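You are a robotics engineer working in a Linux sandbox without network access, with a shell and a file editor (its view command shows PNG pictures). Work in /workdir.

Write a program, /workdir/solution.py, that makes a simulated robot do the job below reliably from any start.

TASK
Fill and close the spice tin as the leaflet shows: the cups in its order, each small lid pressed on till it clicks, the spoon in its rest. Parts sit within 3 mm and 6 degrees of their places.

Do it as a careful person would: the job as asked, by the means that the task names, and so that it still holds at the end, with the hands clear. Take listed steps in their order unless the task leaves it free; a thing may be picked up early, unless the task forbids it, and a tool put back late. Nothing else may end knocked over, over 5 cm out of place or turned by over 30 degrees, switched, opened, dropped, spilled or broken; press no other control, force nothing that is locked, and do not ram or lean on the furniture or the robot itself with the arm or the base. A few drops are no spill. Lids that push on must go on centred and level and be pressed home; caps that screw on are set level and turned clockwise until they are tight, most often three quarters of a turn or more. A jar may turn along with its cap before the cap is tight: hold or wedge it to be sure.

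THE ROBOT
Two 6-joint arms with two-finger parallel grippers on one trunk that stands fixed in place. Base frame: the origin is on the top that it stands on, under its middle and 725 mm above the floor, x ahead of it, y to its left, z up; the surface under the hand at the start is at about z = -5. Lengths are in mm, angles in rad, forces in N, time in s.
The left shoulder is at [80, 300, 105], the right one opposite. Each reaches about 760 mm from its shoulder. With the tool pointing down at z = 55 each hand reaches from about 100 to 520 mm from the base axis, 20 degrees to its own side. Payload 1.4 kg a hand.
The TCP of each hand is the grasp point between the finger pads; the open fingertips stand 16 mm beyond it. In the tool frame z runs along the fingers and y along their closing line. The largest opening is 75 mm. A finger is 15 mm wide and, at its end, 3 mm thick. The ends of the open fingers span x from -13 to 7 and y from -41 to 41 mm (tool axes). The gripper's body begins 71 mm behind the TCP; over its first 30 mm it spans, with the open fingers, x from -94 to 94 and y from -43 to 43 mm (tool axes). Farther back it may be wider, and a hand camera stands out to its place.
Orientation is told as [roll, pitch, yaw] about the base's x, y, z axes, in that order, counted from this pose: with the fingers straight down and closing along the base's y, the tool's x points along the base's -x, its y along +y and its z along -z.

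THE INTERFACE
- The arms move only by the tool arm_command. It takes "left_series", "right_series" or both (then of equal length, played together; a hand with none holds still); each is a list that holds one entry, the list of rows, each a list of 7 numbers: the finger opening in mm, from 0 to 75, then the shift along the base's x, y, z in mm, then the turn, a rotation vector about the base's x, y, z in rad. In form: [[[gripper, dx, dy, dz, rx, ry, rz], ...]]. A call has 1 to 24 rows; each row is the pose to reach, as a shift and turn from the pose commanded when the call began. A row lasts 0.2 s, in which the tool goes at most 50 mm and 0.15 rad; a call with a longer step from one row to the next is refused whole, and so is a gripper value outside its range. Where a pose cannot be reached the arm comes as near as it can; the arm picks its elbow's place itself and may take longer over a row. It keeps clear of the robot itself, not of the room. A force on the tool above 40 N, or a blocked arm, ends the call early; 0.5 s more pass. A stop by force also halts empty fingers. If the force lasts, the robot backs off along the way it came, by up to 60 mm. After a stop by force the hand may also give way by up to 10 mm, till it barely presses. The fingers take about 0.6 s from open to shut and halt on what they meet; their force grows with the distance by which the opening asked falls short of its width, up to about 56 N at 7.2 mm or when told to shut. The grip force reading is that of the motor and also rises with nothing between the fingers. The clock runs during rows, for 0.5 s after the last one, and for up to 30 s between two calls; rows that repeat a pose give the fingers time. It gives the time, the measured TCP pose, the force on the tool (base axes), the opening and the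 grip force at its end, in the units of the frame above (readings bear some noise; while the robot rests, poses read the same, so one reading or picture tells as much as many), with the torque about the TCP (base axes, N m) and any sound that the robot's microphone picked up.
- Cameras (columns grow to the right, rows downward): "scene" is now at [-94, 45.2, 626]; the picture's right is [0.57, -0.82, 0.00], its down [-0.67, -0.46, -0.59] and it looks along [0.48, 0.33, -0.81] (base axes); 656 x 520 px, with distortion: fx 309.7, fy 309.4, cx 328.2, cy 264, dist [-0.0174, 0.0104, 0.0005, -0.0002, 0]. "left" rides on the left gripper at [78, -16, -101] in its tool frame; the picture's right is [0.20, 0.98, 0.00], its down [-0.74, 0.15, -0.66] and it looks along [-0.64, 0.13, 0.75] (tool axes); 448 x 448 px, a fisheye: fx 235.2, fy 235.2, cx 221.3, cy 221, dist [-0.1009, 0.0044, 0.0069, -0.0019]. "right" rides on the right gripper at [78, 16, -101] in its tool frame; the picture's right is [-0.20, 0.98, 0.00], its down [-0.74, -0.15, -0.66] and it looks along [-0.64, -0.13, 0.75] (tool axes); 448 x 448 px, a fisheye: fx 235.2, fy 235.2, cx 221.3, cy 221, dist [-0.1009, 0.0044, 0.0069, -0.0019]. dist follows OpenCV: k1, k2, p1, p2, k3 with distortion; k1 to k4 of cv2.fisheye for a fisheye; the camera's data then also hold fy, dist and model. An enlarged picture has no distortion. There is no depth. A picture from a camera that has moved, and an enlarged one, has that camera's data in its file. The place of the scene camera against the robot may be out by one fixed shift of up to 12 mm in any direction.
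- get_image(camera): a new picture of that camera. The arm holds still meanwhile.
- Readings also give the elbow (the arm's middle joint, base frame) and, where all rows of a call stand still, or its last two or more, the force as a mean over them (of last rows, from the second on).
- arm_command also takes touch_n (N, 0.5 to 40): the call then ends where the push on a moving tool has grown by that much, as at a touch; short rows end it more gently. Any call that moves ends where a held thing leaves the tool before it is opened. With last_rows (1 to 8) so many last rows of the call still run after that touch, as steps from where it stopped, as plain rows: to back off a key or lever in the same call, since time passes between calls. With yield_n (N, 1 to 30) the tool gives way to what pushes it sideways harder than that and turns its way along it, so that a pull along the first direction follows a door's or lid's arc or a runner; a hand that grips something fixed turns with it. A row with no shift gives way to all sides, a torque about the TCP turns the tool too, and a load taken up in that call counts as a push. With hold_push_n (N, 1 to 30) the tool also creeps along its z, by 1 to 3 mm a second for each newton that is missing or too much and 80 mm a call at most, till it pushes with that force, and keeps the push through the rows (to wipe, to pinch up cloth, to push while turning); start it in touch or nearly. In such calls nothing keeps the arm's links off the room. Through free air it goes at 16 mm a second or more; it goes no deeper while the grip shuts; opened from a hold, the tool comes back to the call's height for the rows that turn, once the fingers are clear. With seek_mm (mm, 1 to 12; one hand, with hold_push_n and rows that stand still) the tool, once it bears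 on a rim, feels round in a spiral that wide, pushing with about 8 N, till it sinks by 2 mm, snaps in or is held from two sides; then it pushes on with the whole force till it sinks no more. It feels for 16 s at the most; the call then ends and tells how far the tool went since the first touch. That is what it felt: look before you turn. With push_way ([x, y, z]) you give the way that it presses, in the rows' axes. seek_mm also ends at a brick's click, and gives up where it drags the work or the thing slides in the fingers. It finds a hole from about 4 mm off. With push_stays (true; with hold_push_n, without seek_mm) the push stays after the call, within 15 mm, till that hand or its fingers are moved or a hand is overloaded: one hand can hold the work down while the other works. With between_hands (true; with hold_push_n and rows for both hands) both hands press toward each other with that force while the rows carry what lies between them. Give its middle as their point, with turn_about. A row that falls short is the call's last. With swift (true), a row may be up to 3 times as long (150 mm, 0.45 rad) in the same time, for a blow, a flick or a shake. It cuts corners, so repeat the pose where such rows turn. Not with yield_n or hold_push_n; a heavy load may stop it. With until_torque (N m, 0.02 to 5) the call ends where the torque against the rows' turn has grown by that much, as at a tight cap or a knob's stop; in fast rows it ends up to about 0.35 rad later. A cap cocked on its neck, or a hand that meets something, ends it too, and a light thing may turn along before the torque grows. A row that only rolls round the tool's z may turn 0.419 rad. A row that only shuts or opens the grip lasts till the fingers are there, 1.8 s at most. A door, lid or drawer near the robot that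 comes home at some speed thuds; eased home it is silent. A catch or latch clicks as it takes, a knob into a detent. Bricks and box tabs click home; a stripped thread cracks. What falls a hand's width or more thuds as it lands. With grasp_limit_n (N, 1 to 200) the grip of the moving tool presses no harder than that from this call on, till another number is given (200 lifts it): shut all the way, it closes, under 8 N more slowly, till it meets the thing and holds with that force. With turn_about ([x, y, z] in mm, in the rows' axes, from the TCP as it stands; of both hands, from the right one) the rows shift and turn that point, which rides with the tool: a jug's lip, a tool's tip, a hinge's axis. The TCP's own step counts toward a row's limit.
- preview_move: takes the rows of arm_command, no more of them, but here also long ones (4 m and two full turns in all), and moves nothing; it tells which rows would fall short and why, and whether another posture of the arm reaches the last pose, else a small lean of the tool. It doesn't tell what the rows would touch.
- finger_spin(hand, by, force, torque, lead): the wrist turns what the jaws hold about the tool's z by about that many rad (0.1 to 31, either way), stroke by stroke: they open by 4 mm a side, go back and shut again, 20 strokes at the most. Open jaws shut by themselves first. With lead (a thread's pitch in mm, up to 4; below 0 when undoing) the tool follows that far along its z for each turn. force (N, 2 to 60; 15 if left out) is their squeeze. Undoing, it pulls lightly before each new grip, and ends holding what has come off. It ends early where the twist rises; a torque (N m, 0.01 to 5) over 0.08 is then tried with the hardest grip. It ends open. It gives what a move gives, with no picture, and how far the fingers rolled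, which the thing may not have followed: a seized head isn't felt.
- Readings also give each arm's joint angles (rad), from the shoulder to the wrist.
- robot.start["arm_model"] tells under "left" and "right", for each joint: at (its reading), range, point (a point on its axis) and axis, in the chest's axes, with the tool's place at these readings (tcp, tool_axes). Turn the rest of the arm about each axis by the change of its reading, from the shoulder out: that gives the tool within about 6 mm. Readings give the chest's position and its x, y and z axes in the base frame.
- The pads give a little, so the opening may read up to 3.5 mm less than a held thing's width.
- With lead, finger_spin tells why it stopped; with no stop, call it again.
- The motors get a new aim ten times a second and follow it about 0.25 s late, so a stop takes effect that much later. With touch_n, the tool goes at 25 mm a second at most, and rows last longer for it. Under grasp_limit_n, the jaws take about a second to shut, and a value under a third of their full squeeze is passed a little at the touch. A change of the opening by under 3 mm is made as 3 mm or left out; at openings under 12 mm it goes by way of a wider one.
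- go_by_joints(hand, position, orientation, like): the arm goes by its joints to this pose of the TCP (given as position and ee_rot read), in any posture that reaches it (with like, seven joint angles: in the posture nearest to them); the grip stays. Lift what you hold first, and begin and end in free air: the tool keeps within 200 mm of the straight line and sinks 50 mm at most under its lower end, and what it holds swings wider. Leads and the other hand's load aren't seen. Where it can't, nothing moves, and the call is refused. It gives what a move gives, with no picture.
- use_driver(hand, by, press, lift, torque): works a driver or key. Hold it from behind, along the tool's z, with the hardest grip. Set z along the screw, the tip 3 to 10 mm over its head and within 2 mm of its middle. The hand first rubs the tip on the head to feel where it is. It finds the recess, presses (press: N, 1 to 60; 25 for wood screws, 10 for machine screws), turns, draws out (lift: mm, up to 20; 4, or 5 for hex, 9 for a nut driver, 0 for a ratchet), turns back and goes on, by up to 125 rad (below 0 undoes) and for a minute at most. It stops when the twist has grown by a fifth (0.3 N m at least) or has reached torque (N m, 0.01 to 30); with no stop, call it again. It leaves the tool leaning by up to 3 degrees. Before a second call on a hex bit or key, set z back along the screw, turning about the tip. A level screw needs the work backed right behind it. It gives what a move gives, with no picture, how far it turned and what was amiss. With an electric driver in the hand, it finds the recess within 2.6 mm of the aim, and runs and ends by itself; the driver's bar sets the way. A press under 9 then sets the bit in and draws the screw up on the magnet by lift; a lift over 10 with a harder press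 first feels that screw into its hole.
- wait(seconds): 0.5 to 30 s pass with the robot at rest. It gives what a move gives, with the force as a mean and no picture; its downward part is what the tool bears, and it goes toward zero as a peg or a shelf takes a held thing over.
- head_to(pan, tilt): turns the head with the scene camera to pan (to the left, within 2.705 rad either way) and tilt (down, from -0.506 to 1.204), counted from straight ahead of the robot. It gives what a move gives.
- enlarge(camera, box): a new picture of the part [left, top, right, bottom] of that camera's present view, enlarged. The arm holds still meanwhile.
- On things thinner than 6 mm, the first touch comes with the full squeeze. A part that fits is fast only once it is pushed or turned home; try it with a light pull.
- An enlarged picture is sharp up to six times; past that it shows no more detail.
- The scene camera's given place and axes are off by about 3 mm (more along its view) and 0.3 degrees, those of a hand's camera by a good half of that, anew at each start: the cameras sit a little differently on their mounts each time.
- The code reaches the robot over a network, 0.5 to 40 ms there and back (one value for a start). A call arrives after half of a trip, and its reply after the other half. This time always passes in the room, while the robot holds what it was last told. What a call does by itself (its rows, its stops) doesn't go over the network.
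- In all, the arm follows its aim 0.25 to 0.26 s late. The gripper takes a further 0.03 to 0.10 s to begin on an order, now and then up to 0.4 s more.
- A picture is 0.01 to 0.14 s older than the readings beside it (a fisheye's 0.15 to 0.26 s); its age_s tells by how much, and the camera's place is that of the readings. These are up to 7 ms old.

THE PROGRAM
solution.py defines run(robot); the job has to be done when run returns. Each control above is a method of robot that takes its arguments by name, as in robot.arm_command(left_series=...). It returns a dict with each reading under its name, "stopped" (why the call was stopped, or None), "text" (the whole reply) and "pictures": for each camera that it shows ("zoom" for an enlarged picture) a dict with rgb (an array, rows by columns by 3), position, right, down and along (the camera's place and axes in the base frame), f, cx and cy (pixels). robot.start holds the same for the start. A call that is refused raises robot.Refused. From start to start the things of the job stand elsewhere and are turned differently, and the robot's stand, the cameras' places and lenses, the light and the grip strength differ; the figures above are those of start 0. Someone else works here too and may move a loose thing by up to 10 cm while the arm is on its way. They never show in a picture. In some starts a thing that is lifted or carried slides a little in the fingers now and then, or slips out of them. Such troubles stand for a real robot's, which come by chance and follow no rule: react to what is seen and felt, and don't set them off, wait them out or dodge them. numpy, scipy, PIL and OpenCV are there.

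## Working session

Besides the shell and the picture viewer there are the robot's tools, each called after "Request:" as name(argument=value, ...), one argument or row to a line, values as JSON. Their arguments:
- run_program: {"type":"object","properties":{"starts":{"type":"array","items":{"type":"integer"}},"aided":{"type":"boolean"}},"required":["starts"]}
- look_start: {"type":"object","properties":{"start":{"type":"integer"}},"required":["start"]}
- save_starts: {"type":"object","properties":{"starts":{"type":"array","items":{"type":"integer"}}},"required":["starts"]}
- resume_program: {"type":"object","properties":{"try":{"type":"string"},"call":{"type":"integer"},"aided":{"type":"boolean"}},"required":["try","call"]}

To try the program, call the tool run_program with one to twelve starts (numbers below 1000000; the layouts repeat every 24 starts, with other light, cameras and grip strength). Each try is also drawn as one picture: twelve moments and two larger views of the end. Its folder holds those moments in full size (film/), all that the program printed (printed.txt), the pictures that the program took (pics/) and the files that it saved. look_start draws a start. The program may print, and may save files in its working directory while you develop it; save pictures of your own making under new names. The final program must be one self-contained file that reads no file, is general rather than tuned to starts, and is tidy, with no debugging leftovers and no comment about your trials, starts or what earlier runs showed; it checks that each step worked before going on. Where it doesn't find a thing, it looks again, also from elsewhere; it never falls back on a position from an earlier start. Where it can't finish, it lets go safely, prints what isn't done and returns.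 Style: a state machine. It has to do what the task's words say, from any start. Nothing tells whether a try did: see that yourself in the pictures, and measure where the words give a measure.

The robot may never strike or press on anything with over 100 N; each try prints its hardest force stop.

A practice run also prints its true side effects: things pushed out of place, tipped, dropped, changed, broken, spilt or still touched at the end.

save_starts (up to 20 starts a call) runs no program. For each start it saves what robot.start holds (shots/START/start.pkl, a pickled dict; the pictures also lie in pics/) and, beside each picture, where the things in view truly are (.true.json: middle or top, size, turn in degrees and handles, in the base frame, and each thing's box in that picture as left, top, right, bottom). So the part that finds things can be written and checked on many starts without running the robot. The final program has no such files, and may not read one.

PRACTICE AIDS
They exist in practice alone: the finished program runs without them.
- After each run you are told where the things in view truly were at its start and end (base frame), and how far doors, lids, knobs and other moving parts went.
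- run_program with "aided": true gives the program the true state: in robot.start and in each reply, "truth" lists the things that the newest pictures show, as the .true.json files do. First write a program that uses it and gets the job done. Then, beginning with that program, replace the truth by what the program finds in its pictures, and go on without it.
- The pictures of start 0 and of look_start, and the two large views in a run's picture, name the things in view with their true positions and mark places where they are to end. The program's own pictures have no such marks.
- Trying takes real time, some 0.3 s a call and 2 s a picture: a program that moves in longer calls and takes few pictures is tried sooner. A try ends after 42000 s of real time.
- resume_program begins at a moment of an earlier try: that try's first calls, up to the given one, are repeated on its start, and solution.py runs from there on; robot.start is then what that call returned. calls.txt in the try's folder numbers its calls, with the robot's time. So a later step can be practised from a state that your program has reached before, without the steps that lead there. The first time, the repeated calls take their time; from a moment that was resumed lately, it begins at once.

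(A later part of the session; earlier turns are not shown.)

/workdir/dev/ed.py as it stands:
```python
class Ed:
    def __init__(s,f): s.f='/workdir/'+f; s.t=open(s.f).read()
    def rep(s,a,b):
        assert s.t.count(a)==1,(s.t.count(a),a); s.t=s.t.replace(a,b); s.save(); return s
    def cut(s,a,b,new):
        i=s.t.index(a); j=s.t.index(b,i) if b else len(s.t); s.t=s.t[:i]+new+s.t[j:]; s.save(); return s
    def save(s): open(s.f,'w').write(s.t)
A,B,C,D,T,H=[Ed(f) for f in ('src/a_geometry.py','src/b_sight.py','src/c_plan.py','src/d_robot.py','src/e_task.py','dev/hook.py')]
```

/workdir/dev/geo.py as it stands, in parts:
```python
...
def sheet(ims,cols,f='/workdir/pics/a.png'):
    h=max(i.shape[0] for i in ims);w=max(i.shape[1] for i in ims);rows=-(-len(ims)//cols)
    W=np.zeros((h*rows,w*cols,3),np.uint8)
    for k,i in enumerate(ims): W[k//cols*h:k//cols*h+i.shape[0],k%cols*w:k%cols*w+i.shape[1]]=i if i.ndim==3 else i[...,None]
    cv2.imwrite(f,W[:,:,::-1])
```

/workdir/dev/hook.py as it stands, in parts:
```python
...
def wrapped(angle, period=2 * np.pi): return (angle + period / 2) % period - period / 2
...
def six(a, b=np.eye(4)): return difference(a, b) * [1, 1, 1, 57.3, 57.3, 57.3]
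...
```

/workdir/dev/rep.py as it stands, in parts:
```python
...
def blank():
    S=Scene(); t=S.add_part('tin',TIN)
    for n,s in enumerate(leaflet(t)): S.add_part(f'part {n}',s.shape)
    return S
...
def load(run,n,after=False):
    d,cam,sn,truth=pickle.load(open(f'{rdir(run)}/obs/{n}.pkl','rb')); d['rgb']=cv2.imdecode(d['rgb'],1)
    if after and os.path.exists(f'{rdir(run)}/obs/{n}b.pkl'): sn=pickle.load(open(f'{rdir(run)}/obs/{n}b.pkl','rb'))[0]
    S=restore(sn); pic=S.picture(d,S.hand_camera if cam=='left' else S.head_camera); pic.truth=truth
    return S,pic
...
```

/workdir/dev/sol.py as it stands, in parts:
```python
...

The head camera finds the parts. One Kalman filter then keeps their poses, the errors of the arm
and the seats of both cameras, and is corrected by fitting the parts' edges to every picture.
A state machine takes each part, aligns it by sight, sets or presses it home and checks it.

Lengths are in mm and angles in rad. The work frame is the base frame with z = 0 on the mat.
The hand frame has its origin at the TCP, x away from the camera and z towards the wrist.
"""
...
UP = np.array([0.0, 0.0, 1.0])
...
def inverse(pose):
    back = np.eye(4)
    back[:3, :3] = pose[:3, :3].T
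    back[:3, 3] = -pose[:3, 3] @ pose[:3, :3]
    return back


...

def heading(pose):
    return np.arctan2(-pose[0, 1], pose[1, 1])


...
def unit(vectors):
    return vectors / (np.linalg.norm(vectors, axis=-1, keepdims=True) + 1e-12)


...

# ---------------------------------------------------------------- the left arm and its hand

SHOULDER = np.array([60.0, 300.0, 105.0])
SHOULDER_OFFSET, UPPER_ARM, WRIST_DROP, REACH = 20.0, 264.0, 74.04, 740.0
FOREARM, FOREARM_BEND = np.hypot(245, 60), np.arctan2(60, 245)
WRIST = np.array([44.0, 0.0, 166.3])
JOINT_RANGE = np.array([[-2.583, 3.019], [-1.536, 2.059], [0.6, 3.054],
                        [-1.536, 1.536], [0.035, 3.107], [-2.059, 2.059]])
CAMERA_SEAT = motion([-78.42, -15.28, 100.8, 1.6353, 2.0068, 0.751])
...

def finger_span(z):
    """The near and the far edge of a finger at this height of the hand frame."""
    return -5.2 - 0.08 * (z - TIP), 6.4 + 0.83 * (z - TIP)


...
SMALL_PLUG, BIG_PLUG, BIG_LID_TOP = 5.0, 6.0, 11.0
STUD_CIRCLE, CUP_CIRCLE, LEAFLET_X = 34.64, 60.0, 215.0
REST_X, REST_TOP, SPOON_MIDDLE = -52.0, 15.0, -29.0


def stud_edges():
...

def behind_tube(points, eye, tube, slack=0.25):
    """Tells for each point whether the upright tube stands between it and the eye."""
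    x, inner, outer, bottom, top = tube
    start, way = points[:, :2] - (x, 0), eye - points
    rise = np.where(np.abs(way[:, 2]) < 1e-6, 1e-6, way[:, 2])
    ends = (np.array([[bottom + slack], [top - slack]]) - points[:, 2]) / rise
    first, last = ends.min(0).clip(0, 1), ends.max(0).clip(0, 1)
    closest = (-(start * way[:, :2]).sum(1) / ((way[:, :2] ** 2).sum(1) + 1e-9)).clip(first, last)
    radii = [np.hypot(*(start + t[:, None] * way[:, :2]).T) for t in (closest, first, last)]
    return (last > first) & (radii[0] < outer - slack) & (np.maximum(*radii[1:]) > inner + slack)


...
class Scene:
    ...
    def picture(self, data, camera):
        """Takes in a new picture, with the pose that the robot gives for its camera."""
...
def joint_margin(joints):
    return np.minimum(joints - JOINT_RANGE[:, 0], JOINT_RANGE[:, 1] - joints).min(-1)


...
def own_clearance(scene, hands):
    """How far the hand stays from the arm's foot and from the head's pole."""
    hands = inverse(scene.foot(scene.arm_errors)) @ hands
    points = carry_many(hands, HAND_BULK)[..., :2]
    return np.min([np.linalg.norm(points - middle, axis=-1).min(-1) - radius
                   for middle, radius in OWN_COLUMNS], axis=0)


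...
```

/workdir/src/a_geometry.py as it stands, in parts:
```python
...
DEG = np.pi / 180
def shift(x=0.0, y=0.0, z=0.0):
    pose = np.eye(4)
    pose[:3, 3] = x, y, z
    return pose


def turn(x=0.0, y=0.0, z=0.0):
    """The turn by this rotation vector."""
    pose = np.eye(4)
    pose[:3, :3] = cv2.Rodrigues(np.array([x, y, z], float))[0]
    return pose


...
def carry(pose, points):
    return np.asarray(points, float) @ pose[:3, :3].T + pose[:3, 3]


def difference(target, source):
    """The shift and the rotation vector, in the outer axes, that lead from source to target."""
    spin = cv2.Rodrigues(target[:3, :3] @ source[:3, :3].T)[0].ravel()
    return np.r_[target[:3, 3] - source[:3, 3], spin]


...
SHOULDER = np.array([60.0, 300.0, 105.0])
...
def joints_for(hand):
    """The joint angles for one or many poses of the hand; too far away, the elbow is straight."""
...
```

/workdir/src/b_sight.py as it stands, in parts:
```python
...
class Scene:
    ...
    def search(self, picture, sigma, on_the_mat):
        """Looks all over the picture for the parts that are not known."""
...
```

View /workdir/pics/a.png

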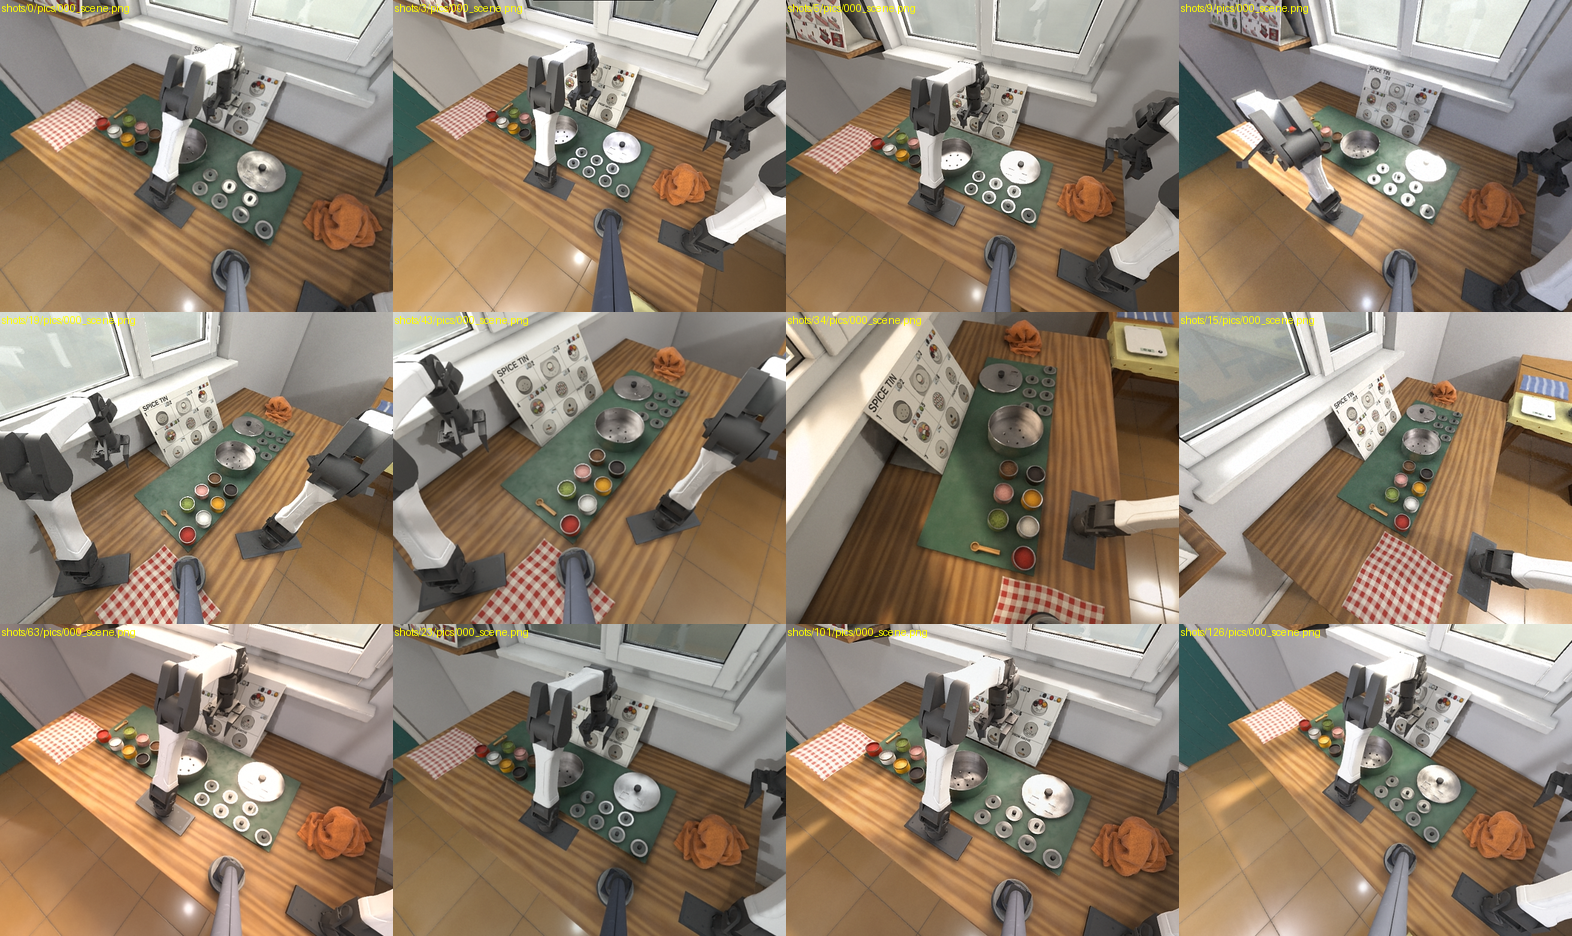

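```bash
cd /workdir/dev; cat > t35.py <<'E'
from rep import *
import pickle,json
def shot(n):
    d=f'/workdir/shots/{n}'; s=pickle.load(open(d+'/start.pkl','rb')); T=json.load(open(d+'/pics/000_scene.true.json'))
    if isinstance(T,dict): T=[v for v in T.values() if isinstance(v,list)][0]
    t=[t for t in T if t['name'].startswith('round')][0]
    return s,shift(*t['centre'][:2],t['centre'][2]-32)@turn(z=(t['yaw']+90)*DEG)
if __name__=='__main__':
    ims=[]
    for n in (34,58,43,19,0,9,63,126,23,3):
        s,M=shot(n); p=s['pictures']['scene']
        X,Y=np.meshgrid(np.arange(300,-250,-2.),np.arange(600,-600,-2.),indexing='ij')
        P=carry(M,np.dstack([X,Y,0*X]))-p['position']; z=P@p['along']
        uv=np.dstack([p['cx']-.5+p['f']*(P@p['right'])/z,p['cy']-.5+p['f']*(P@p['down'])/z]).astype(np.float32)
        im=cv2.remap(p['rgb'],uv,None,cv2.INTER_LINEAR); lab=cv2.cvtColor(im.astype(np.float32)/255,cv2.COLOR_RGB2Lab)
        m=(lab[...,1]<-5)
        print(n,np.percentile(lab[m],[10,50,90],axis=0).round().tolist(), X[:,0][m.mean(1)>.15][[0,-1]],Y[0][m.mean(0)>.15][[0,-1]])
        im[m]=im[m]//2+np.array([127,0,127],np.uint8); ims.append(im)
    geo.sheet(ims,3)
E
python3 t35.py
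```

```text
34 [[22.0, -14.0, 7.0], [29.0, -9.0, 8.0], [42.0, -6.0, 13.0]] [ 200. -120.] [ 438. -414.]
58 [[27.0, -12.0, 5.0], [37.0, -10.0, 6.0], [42.0, -7.0, 7.0]] [ 202. -118.] [ 434. -416.]
43 [[29.0, -12.0, 5.0], [41.0, -10.0, 6.0], [47.0, -7.0, 7.0]] [ 192. -130.] [ 428. -434.]
19 [[33.0, -14.0, 5.0], [47.0, -11.0, 7.0], [54.0, -7.0, 8.0]] [ 198. -126.] [ 436. -418.]
0 [[26.0, -10.0, 3.0], [34.0, -8.0, 4.0], [42.0, -6.0, 6.0]] [ 196. -128.] [ 428. -442.]
9 [[35.0, -13.0, 4.0], [52.0, -10.0, 6.0], [68.0, -6.0, 8.0]] [ 194. -126.] [ 420. -432.]
63 [[41.0, -9.0, 10.0], [54.0, -7.0, 14.0], [63.0, -5.0, 16.0]] [ 170. -140.] [ 414. -436.]
126 [[33.0, -16.0, 5.0], [45.0, -11.0, 8.0], [55.0, -7.0, 12.0]] [ 176. -144.] [ 432. -426.]
23 [[19.0, -10.0, 3.0], [28.0, -9.0, 4.0], [32.0, -6.0, 5.0]] [ 178. -140.] [ 412. -440.]
3 [[29.0, -11.0, 3.0], [40.0, -9.0, 4.0], [45.0, -6.0, 6.0]] [ 202. -122.] [ 426. -436.]
```

View /workdir/pics/a.png

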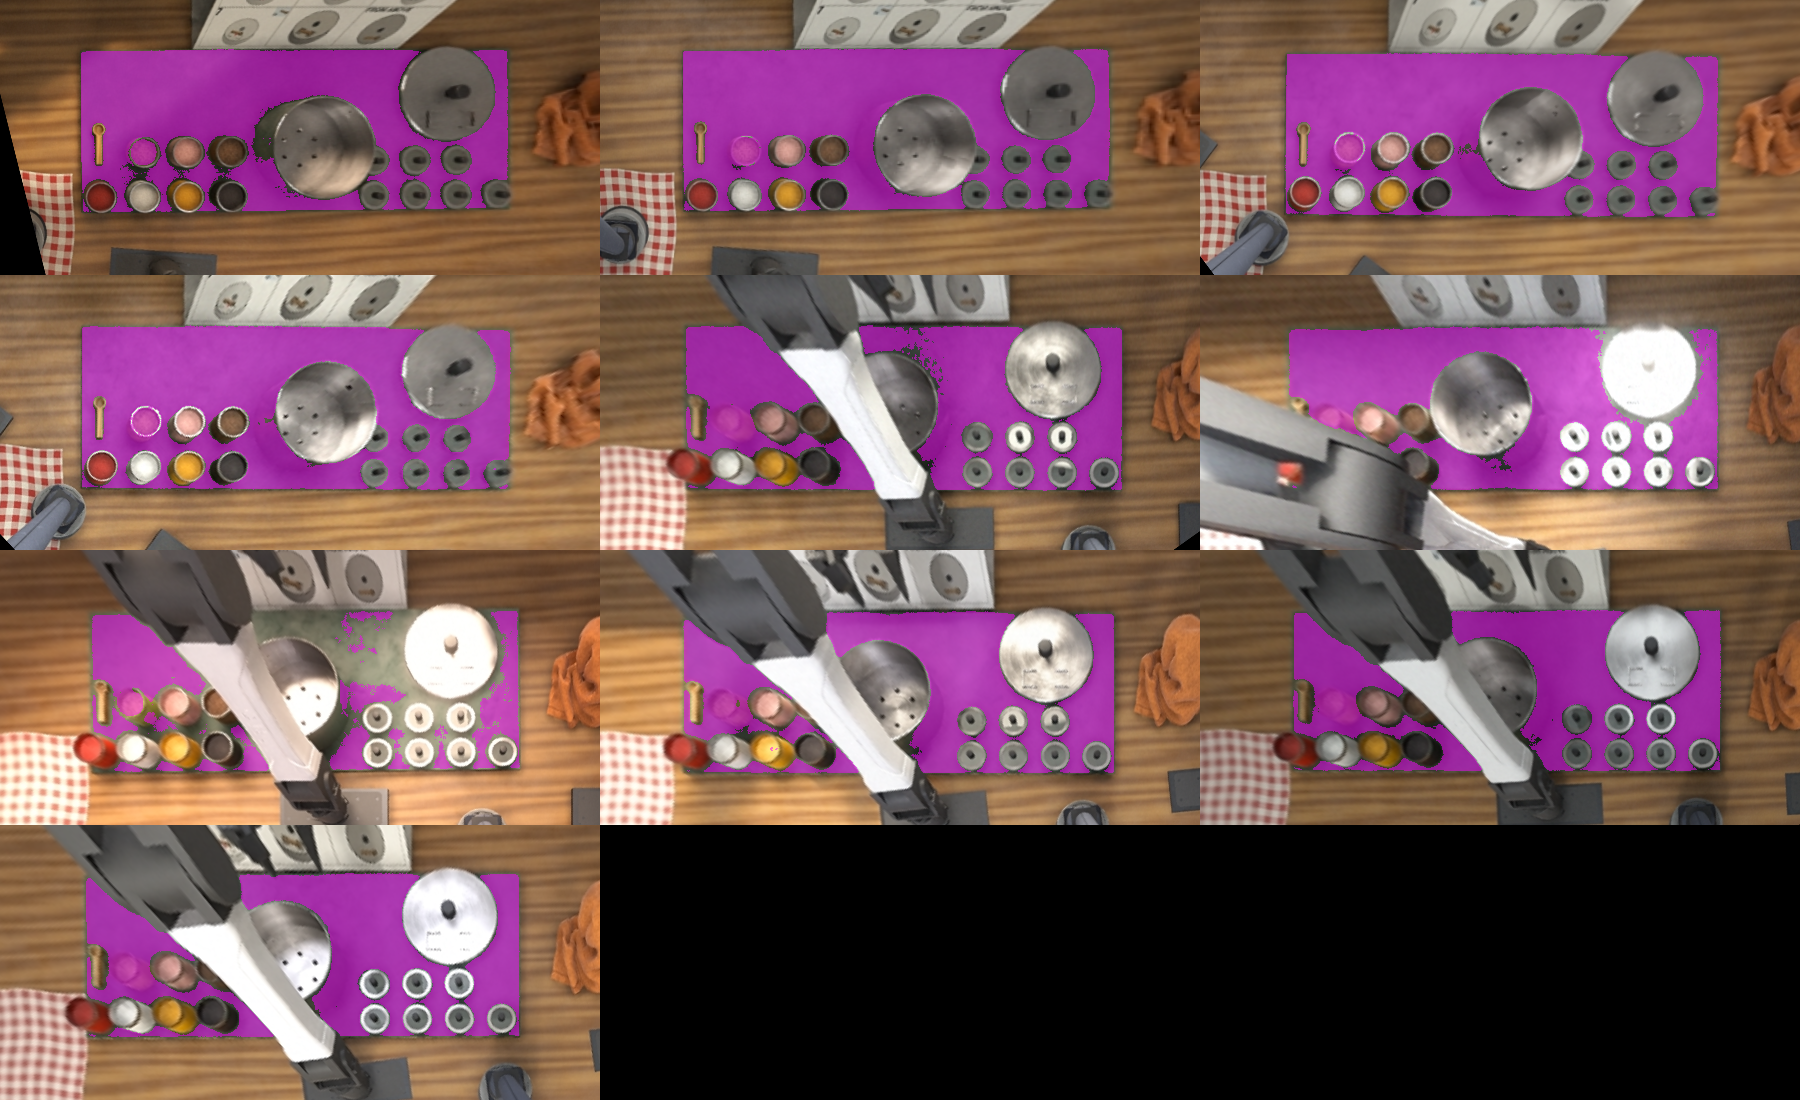

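```bash
cd /workdir
cat src/a_geometry.py > solution.py; cat >> solution.py <<'E'

import pickle
def posture(bearing, distance, height, lean, spin):
    return (shift(*SHOULDER[:2], height) @ turn(z=bearing * DEG) @ shift(distance) @ turn(z=spin * DEG) @ turn(y=-lean * DEG))
def run(robot):
    r=robot.start; roll,pitch,yaw=r['left_ee_rot']; now=shift(*r['left_position'])@turn(z=yaw)@turn(y=pitch)@turn(x=roll); L=[]
    def pv(ps):
        rows=[[40.,*map(float,difference(posture(*p),now))] for p in ps]
        try: t=robot.preview_move(left_series=[rows])['text']
        except robot.Refused as e: t='REFUSED '+str(e)
        L.append((ps,t)); pickle.dump(L,open('pv.pkl','wb'))
    for b in (-30,0):
      for z in (25,100):
        for spin in (0,45,-45,90,-90,110,-110):
            for lean in (10,0,-15,-30):
                pv([(b,d,z,lean,spin) for d in range(250,58,-8)])
    for z in (40,130):
      for d in (160,180,200,220,240,270,300,350,400,450):
        for lean,spin in ((0,0),(30,0),(0,80),(0,-80)):
            pv([(-30,d,z,lean,spin)]+[(b,d,z,lean,spin) for b in range(-70,-139,-3)])
    for lean in (40,45,50,52):
        pv([(0,d,23,lean,0) for d in range(610,706,4)])
    raise RuntimeError('probe only')
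E
```

```text
(no output)
```

Request:
run_program(
  starts=[22],
  aided=true,
)

```text
start 22: the program crashed; ended at 4 s after 196 calls; force stops 0; side effects: none; picture: runs/029_start22/film.png
truly, at the start (base frame, mm): round spice tin middle [255.0, 390.0, 37.0], turned -92.0 degrees; salt cup middle [170.0, 714.0, 22.0], turned -92.0 degrees; turmeric cup middle [168.0, 630.0, 22.0], turned -92.0 degrees; chilli cup middle [172.0, 798.0, 22.0], turned -92.0 degrees; mustard cup middle [166.0, 546.0, 22.0], turned -92.0 degrees; fennel cup middle [256.0, 711.0, 22.0], turned -92.0 degrees; cumin cup middle [252.0, 543.0, 22.0], turned -92.0 degrees; rock salt cup middle [254.0, 627.0, 22.0], turned -92.0 degrees; big tin lid middle [353.0, 87.0, 22.0], turned -92.0 degrees; spice spoon middle [275.0, 795.0, 11.0], turned -2.0 degrees; small cup lid middle [154.0, 243.0, 16.0], turned -92.0 degrees; small cup lid middle [223.0, 241.0, 16.0], turned -92.0 degrees; small cup lid middle [151.0, 159.0, 16.0], turned -92.0 degrees; small cup lid middle [221.0, 157.0, 16.0], turned -92.0 degrees; small cup lid middle [149.0, 75.0, 16.0], turned -92.0 degrees; small cup lid middle [219.0, 73.0, 16.0], turned -92.0 degrees
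truly, at the end (base frame, mm): round spice tin middle [255.0, 390.0, 37.0], turned -92.0 degrees; salt cup middle [170.0, 714.0, 22.0], turned -92.0 degrees; turmeric cup middle [168.0, 630.0, 22.0], turned -92.0 degrees; chilli cup middle [172.0, 798.0, 22.0], turned -92.0 degrees; mustard cup middle [166.0, 546.0, 22.0], turned -92.0 degrees; fennel cup middle [256.0, 711.0, 22.0], turned -92.0 degrees; cumin cup middle [252.0, 543.0, 22.0], turned -92.0 degrees; rock salt cup middle [254.0, 627.0, 22.0], turned -92.0 degrees; big tin lid middle [353.0, 87.0, 22.0], turned -92.0 degrees; spice spoon middle [275.0, 795.0, 11.0], turned -2.0 degrees; small cup lid middle [154.0, 243.0, 16.0], turned -92.0 degrees; small cup lid middle [223.0, 241.0, 16.0], turned -92.0 degrees; small cup lid middle [151.0, 159.0, 16.0], turned -92.0 degrees; small cup lid middle [221.0, 157.0, 16.0], turned -92.0 degrees; small cup lid middle [149.0, 75.0, 16.0], turned -92.0 degrees; small cup lid middle [219.0, 73.0, 16.0], turned -92.0 degrees
Traceback (most recent call last):
  File "solution.py", line 277, in run
    raise RuntimeError('probe only')
RuntimeError: probe only
```

```bash
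cd /workdir; cp dev/v1_solution.py solution.py; python3 -c "
import pickle
L=pickle.load(open('runs/029_start22/pv.pkl','rb'))
for i in (1,13,112+16,-1): print(L[i][0][0],L[i][0][-1]); print(L[i][1][:1100]); print()
"
```

```text
(-30, 250, 25, 0, 0) (-30, 66, 25, 0, 0)
left hand would fall short: row 13, 14, 15, 16, 17, 18, 19, 20, 21, 22, 23, 24 (row 13: the arm would meet the robot's body; short by 8.0 mm and 0.0 rad; no clear posture reaches the last pose from here)

(-30, 250, 25, 0, 90) (-30, 66, 25, 0, 90)
left hand would fall short: row 17, 18, 19, 20, 21, 22, 23, 24 (row 17: the arm would meet the robot's body; short by 10.0 mm and 0.0 rad; no clear posture reaches the last pose from here)

(-30, 240, 40, 0, 0) (-136, 240, 40, 0, 0)
left hand would fall short: row 7, 8, 9, 10, 11, 12, 13, 14, 15, 16, 17, 18, 19, 20, 21, 22, 23, 24 (row 7: the arm would meet the robot's body; short by 7.0 mm and 0.035 rad; another posture of the arm reaches the last pose)

(0, 610, 23, 52, 0) (0, 702, 23, 52, 0)
left hand would fall short: row 22, 23, 24 (row 22: the arm is stretched; short by 6.0 mm and 0.0 rad; no clear posture reaches the last pose from here; it does with the tool turned by [0.0, -0.524, 0.0] rad about the base axes)
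```

```bash
cd /workdir/dev; cat > t36.py <<'E'
from rep import *
L=pickle.load(open('../runs/029_start22/pv.pkl','rb')); S=blank()
def posture(bearing, distance, height, lean, spin):
    return (shift(*SHOULDER[:2], height) @ turn(z=bearing * DEG) @ shift(distance) @ turn(z=spin * DEG) @ turn(y=-lean * DEG))
out=[]
for k,(ps,t) in enumerate(L):
    m=re.search(r'\(row (\d+): (.*?);',t)
    if 56<=k<112 and ps[0][3]: continue
    if not m: out.append(f'{ps[1]} free min own {min(own_clearance(S,posture(*p)) for p in ps[3:]):.0f}'); continue
    i=int(m.group(1))-1; h=posture(*ps[i]); out.append(f'{ps[i]} {m.group(2)[-9:]} own {own_clearance(S,h):.0f}'+(f' m{joint_margin(joints_for(h)):.2f}' if joint_margin(joints_for(h))<.05 else ''))
for i in range(0,len(out),4): print(' | '.join(o.replace(', ',',') for o in out[i:i+4]))
E
python3 t36.py
```

```text
(-30,178,25,10,0) ot's body own -27 | (-30,154,25,0,0) ot's body own -34 | (-30,122,25,-15,0) ot's body own -33 | (-30,90,25,-30,0) ot's body own -28
(-30,106,25,10,45) ot's body own -22 | (-30,90,25,0,45) ot's body own -21 | (-30,74,25,-15,45) ot's body own -27 | (-30,242,25,-30,45) free min own -28
(-30,122,25,10,-45) ot's body own -23 | (-30,114,25,0,-45) ot's body own -30 | (-30,114,25,-15,-45) ot's body own -33 | (-30,98,25,-30,-45) ot's body own -30
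(-30,130,25,10,90) ot's body own 7 | (-30,122,25,0,90) ot's body own -3 | (-30,122,25,-15,90) ot's body own -2 | (-30,114,25,-30,90) ot's body own -5
(-30,122,25,10,-90) ot's body own -0 | (-30,122,25,0,-90) ot's body own -3 | (-30,130,25,-15,-90) ot's body own 6 | (-30,138,25,-30,-90) ot's body own 17
(-30,130,25,10,110) ot's body own -1 | (-30,130,25,0,110) ot's body own -3 | (-30,130,25,-15,110) ot's body own -1 | (-30,122,25,-30,110) ot's body own -10
(-30,130,25,10,-110) ot's body own -1 | (-30,130,25,0,-110) ot's body own -3 | (-30,162,25,-15,-110) ot's body own 27 | (-30,162,25,-30,-110) ot's body own 28
(-30,122,100,10,0) ot's body own -72 | (-30,98,100,0,0) ot's body own -72 | (-30,82,100,-15,0) ot's body own -71 | (-30,250,100,-30,0) shoulder) own 132 m-0.15
(-30,90,100,10,45) ot's body own -37 | (-30,90,100,0,45) ot's body own -21 | (-30,90,100,-15,45) ot's body own -13 | (-30,250,100,-30,45) shoulder) own 150 m-0.04
(-30,98,100,10,-45) ot's body own -35 | (-30,90,100,0,-45) ot's body own -43 | (-30,90,100,-15,-45) ot's body own -50 | (-30,250,100,-30,-45) shoulder) own 122 m-0.04
(-30,106,100,10,90) ot's body own -16 | (-30,106,100,0,90) ot's body own -18 | (-30,106,100,-15,90) ot's body own -18 | (-30,106,100,-30,90) ot's body own -13
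(-30,106,100,10,-90) ot's body own -16 | (-30,106,100,0,-90) ot's body own -18 | (-30,106,100,-15,-90) ot's body own -18 | (-30,106,100,-30,-90) ot's body own -13
(-30,114,100,10,110) ot's body own -17 | (-30,114,100,0,110) ot's body own -18 | (-30,114,100,-15,110) ot's body own -15 | (-30,122,100,-30,110) ot's body own -10
(-30,114,100,10,-110) ot's body own -17 | (-30,114,100,0,-110) ot's body own -18 | (-30,122,100,-15,-110) ot's body own -8 | (-30,122,100,-30,-110) ot's body own -10
(0,154,25,0,0) ot's body own -34 | (0,98,25,0,45) ot's body own -14 | (0,114,25,0,-45) ot's body own -30 | (0,122,25,0,90) ot's body own -3
(0,122,25,0,-90) ot's body own -3 | (0,138,25,0,110) ot's body own 5 | (0,130,25,0,-110) ot's body own -3 | (0,98,100,0,0) ot's body own -72
(0,90,100,0,45) ot's body own -21 | (0,90,100,0,-45) ot's body own -43 | (0,106,100,0,90) ot's body own -18 | (0,106,100,0,-90) ot's body own -18
(0,114,100,0,110) ot's body own -18 | (0,114,100,0,-110) ot's body own -18 | (-70,160,40,0,0) ot's body own -28 | (-30,160,40,30,0) ot's body own -67
(-85,160,40,0,80) ot's body own 34 | (-82,160,40,0,-80) ot's body own 10 | (-88,180,40,0,0) ot's body own -25 | (-30,180,40,30,0) ot's body own -49
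(-70,180,40,0,80) free min own -9 | (-100,180,40,0,-80) ot's body own 19 | (-85,200,40,0,0) ot's body own -19 | (-30,200,40,30,0) ot's body own -29
(-112,200,40,0,80) ot's body own -11 | (-82,200,40,0,-80) ot's body own -27 | (-85,220,40,0,0) ot's body own -14 | (-70,220,40,30,0) ot's body own -9
(-94,220,40,0,80) ot's body own -13 | (-82,220,40,0,-80) ot's body own -42 | (-85,240,40,0,0) ot's body own -18 | (-88,240,40,30,0) ot's body own -32
(-91,240,40,0,80) ot's body own -17 | (-82,240,40,0,-80) ot's body own -40 | (-85,270,40,0,0) ot's body own -15 | (-85,270,40,30,0) ot's body own -18
(-85,270,40,0,80) ot's body own -52 | (-82,270,40,0,-80) ot's body own -51 | (-85,300,40,0,0) ot's body own -19 | (-85,300,40,30,0) ot's body own -19
(-82,300,40,0,80) ot's body own -53 | (-79,300,40,0,-80) ot's body own -41 | (-88,350,40,0,0) ot's body own -15 | (-85,350,40,30,0) ot's body own -19
(-94,350,40,0,80) ot's body own -21 | (-79,350,40,0,-80) ot's body own -18 | (-97,400,40,0,0) ot's body own -47 | (-91,400,40,30,0) ot's body own -30
(-100,400,40,0,80) ot's body own -11 | (-100,400,40,0,-80) ot's body own -11 | (-79,450,40,0,0) other arm own 44 | (-91,450,40,30,0) ot's body own -39
(-88,450,40,0,80) ot's body own 68 | (-85,450,40,0,-80) ot's body own 65 | (-70,160,130,0,0) free min own -28 | (-70,160,130,30,0) ot's body own -67
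(-70,160,130,0,80) free min own 10 | (-100,160,130,0,-80) shoulder) own 34 | (-106,180,130,0,0) ot's body own -23 | (-70,180,130,30,0) free min own -49
(-70,180,130,0,80) free min own -9 | (-100,180,130,0,-80) shoulder) own 19 | (-94,200,130,0,0) ot's body own -49 | (-70,200,130,30,0) free min own -29
(-121,200,130,0,80) ot's body own -27 | (-100,200,130,0,-80) ot's body own 1 | (-94,220,130,0,0) ot's body own -48 | (-70,220,130,30,0) free min own -24
(-118,220,130,0,80) ot's body own -47 | (-91,220,130,0,-80) ot's body own -24 | (-94,240,130,0,0) ot's body own -39 | (-97,240,130,30,0) ot's body own -31
(-103,240,130,0,80) ot's body own -31 | (-91,240,130,0,-80) ot's body own -38 | (-94,270,130,0,0) ot's body own -49 | (-94,270,130,30,0) ot's body own -53
(-91,270,130,0,80) ot's body own -40 | (-91,270,130,0,-80) ot's body own -33 | (-94,300,130,0,0) ot's body own -47 | (-94,300,130,30,0) ot's body own -54
(-88,300,130,0,80) ot's body own -49 | (-88,300,130,0,-80) ot's body own -31 | (-106,350,130,0,0) ot's body own -26 | (-94,350,130,30,0) ot's body own -53
(-100,350,130,0,80) ot's body own -53 | (-88,350,130,0,-80) ot's body own -35 | (-30,400,130,0,0) shoulder) own 212 m-0.10 | (-103,400,130,30,0) ot's body own -38
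(-118,400,130,0,80) ot's body own 20 m0.04 | (-100,400,130,0,-80) shoulder) own -11 m0.04 | (-30,450,130,0,0) shoulder) own 262 m-0.36 | (-100,450,130,30,0) ot's body own -55
(-30,450,130,0,80) shoulder) own 324 m-0.23 | (-30,450,130,0,-80) shoulder) own 315 m-0.23 | (0,646,23,40,0) stretched own 412 m-0.36 | (0,666,23,45,0) stretched own 431 m-0.36
(0,686,23,50,0) stretched own 450 m-0.36 | (0,694,23,52,0) stretched own 458 m-0.36
```

```bash
cd /workdir; cp -r src dev/src_v1; cd dev; cat > e40.py <<'E'
from ed import *
A.rep('''The head camera finds the parts. One Kalman filter then keeps their poses, the errors of the arm
and the seats of both cameras, and is corrected by fitting the parts' edges to every picture.
A state machine takes each part, aligns it by sight, sets or presses it home and checks it.

Lengths are in mm and angles in rad. The work frame is the base frame with z = 0 on the mat.
''','''The head camera finds the mat and the parts on it. One Kalman filter then keeps their poses, the
errors of the arm and the seats of both cameras, and is corrected by fitting the parts' edges to
every picture. A state machine takes each part, aligns it by sight, sets or presses it home and
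checks it.

Lengths are in mm and angles in rad. The work frame is the base frame with z = 0 on the mat. The arm
that is nearer to the mat does the job; for the right arm, all is mirrored to the left.
''')
A.rep('''def heading(pose):''','''def mirrored(pose, side):
    """The pose as it is for side 1, its mirror image from left to right for side -1."""
    signs = np.array([1, side, 1, 1])
    return pose * np.outer(signs, signs)


def heading(pose):''')
A.rep('the left arm and its hand','the arm and its hand')
A.rep('WRIST_DROP, REACH = 20.0, 264.0, 74.04, 740.0','WRIST_DROP = 20.0, 264.0, 74.04')
A.rep('[0.6, 3.054]','[0.45, 3.054]')
A.rep('''def finger_span(z):''','''def lifted(hands, rise):
    """One or many poses of the hand that much higher; far out, it draws in as it rises."""
    outward = (hands[..., :3, 3] - SHOULDER) * (1, 1, 0)
    slope = np.clip((np.linalg.norm(outward, axis=-1, keepdims=True) - 580) / 100, 0, 0.4)
    moved = hands.copy()
    moved[..., :3, 3] += rise * (UP - slope * unit(outward))
    return moved


def finger_span(z):''')
A.rep('STUD_CIRCLE, CUP_CIRCLE, LEAFLET_X = 34.64, 60.0, 215.0','STUD_CIRCLE, CUP_CIRCLE = 34.64, 60.0')
A.rep('''REST_X, REST_TOP, SPOON_MIDDLE = -52.0, 15.0, -29.0
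''','''REST_X, REST_TOP, SPOON_MIDDLE = -52.0, 15.0, -29.0
MAT_CORNER = np.array([161.0, 431.0])    # from the mat's middle, to the back and to the left
''')

B.rep('''def behind_tube(''','''def in_camera(data, points):
    """The points' offsets to the right, downwards and ahead of the camera of a picture."""
    return [np.subtract(points, data["position"]) @ data[axis]
            for axis in ("right", "down", "along")]


def mat_in(data):
    """The pose of the green mat in a whole picture, but for half a turn; None if it isn't there."""
    def grid(half):
        xs, ys = np.mgrid[-half:half + 1:10, -half:half + 1:10]
        return np.dstack([xs, ys, 0 * xs])

    def outline(spin):
        outside = (np.abs(carry(turn(z=-spin), grid(520))[..., :2]) - MAT_CORNER).max(2)
        band = -np.sin(outside / 40 * np.pi) * (np.abs(outside) < 40)
        inner, outer = band.clip(0), (-band).clip(0)
        return inner / inner.sum() - outer / outer.sum()

    table = grid(1300)
    x, y, depth = in_camera(data, table)
    pixels = (data["cx"], data["cy"]) + data["f"] * np.dstack([x, y]) / depth.clip(1)[..., None]
    red = cv2.cvtColor(data["rgb"].astype(np.float32) / 255, cv2.COLOR_RGB2Lab)[..., 1]
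    green = cv2.remap(np.clip(-red / 8, 0, 1), pixels.astype(np.float32), None, cv2.INTER_LINEAR)
    spins = np.arange(0, 180, 2) * DEG
    contrast = np.array([cv2.filter2D(green, -1, outline(spin)) for spin in spins])
    spin, row, column = np.unravel_index(contrast.argmax(), contrast.shape)
    mat_in.score = contrast.max()
    return shift(*table[row, column]) @ turn(z=spins[spin]) if contrast.max() > 0.1 else None


def behind_tube(''')
E
python3 e40.py; cd ..; python3 - <<'P'
import glob
s='\n\n'.join(open(f).read() for f in sorted(glob.glob('src/*.py')))
open('dev/sol.py','w').write(s+open('dev/hook.py').read())
P
cd dev; cat > t37.py <<'E'
from t35 import *
o=[]
for n in sorted(int(d.split('/')[-1]) for d in glob.glob('/workdir/shots/*')):
    s,M=shot(n); t=time.time(); m=mat_in(s['pictures']['scene']); e=six(inverse(M)@m)
    o.append(f'{n}: {mat_in.score:.2f} {e[0]:.0f},{e[1]:.0f},{wrapped(e[5],180):.0f}')
print(' | '.join(o),time.time()-t)
for n in (0,19,34):
  s,M=shot(n)
  for nm_,sd in (('left',1),('right',-1)):
    r,p,y=s[nm_+'_ee_rot']; read=shift(*s[nm_+'_position'])@turn(z=y)@turn(y=p)@turn(x=r); d=s['pictures'][nm_]; g=shift(*d['position']); g[:3,:3]=np.c_[d['right'],d['down'],d['along']]
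    print(nm_,six(np.diag([1,sd,1,1])@inverse(read)@g@np.diag([sd,1,1,1]),CAMERA_SEAT),d['f'],d['cx'],d['cy'])
E
python3 t37.py
```

```text
0: 0.52 32,-13,1 | 1: 0.62 35,-1,0 | 2: 0.57 27,-1,1 | 3: 0.48 44,-6,2 | 4: 0.50 27,4,0 | 5: 0.50 30,1,1 | 6: 0.44 20,-4,2 | 7: 0.46 27,-6,2 | 8: 0.64 26,-7,0 | 9: 0.59 36,-5,0 | 11: 0.53 24,-18,1 | 15: 0.63 26,1,0 | 19: 0.71 35,5,-1 | 23: 0.50 19,-6,1 | 24: 0.48 32,-3,1 | 27: 0.46 24,-9,0 | 29: 0.50 31,-9,1 | 30: 0.50 29,-3,2 | 34: 0.63 45,8,0 | 39: 0.67 26,1,0 | 43: 0.68 29,-3,-1 | 47: 0.51 30,-15,1 | 48: 0.55 32,7,1 | 51: 0.47 36,-17,2 | 53: 0.55 31,-9,1 | 54: 0.43 28,7,2 | 58: 0.68 45,8,0 | 63: 0.38 13,-8,0 | 67: 0.68 35,5,-1 | 71: 0.52 39,5,1 | 72: 0.55 32,-13,1 | 75: 0.51 24,-9,2 | 77: 0.51 31,-9,1 | 78: 0.53 29,-3,0 | 87: 0.62 46,-9,0 | 91: 0.68 35,5,-1 | 96: 0.52 22,-14,1 | 99: 0.49 44,-6,0 | 101: 0.48 20,0,1 | 102: 0.48 28,7,2 | 105: 0.48 20,-12,0 | 111: 0.39 33,2,0 | 115: 0.48 29,-3,-1 | 120: 0.52 32,-3,1 | 123: 0.50 36,-17,0 | 125: 0.58 30,1,1 | 126: 0.51 18,6,0 0.3338136672973633
left [-0.2  0.  -0.1  0.  -0.1 -0.1] 235.2 221.3 221.0
right [ 1.8 -1.6 -0.5 -0.1 -0.   0.1] 235.2 221.3 221.0
left [-0.2  0.3  0.1 -0.   0.   0.1] 235.2 221.3 221.0
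right [ 1.7 -1.7 -0.2  0.  -0.  -0.1] 235.2 221.3 221.0
left [-0.  -0.2 -0.3  0.1  0.   0.1] 235.2 221.3 221.0
right [ 1.7 -2.  -0.6 -0.1  0.1  0. ] 235.2 221.3 221.0
```

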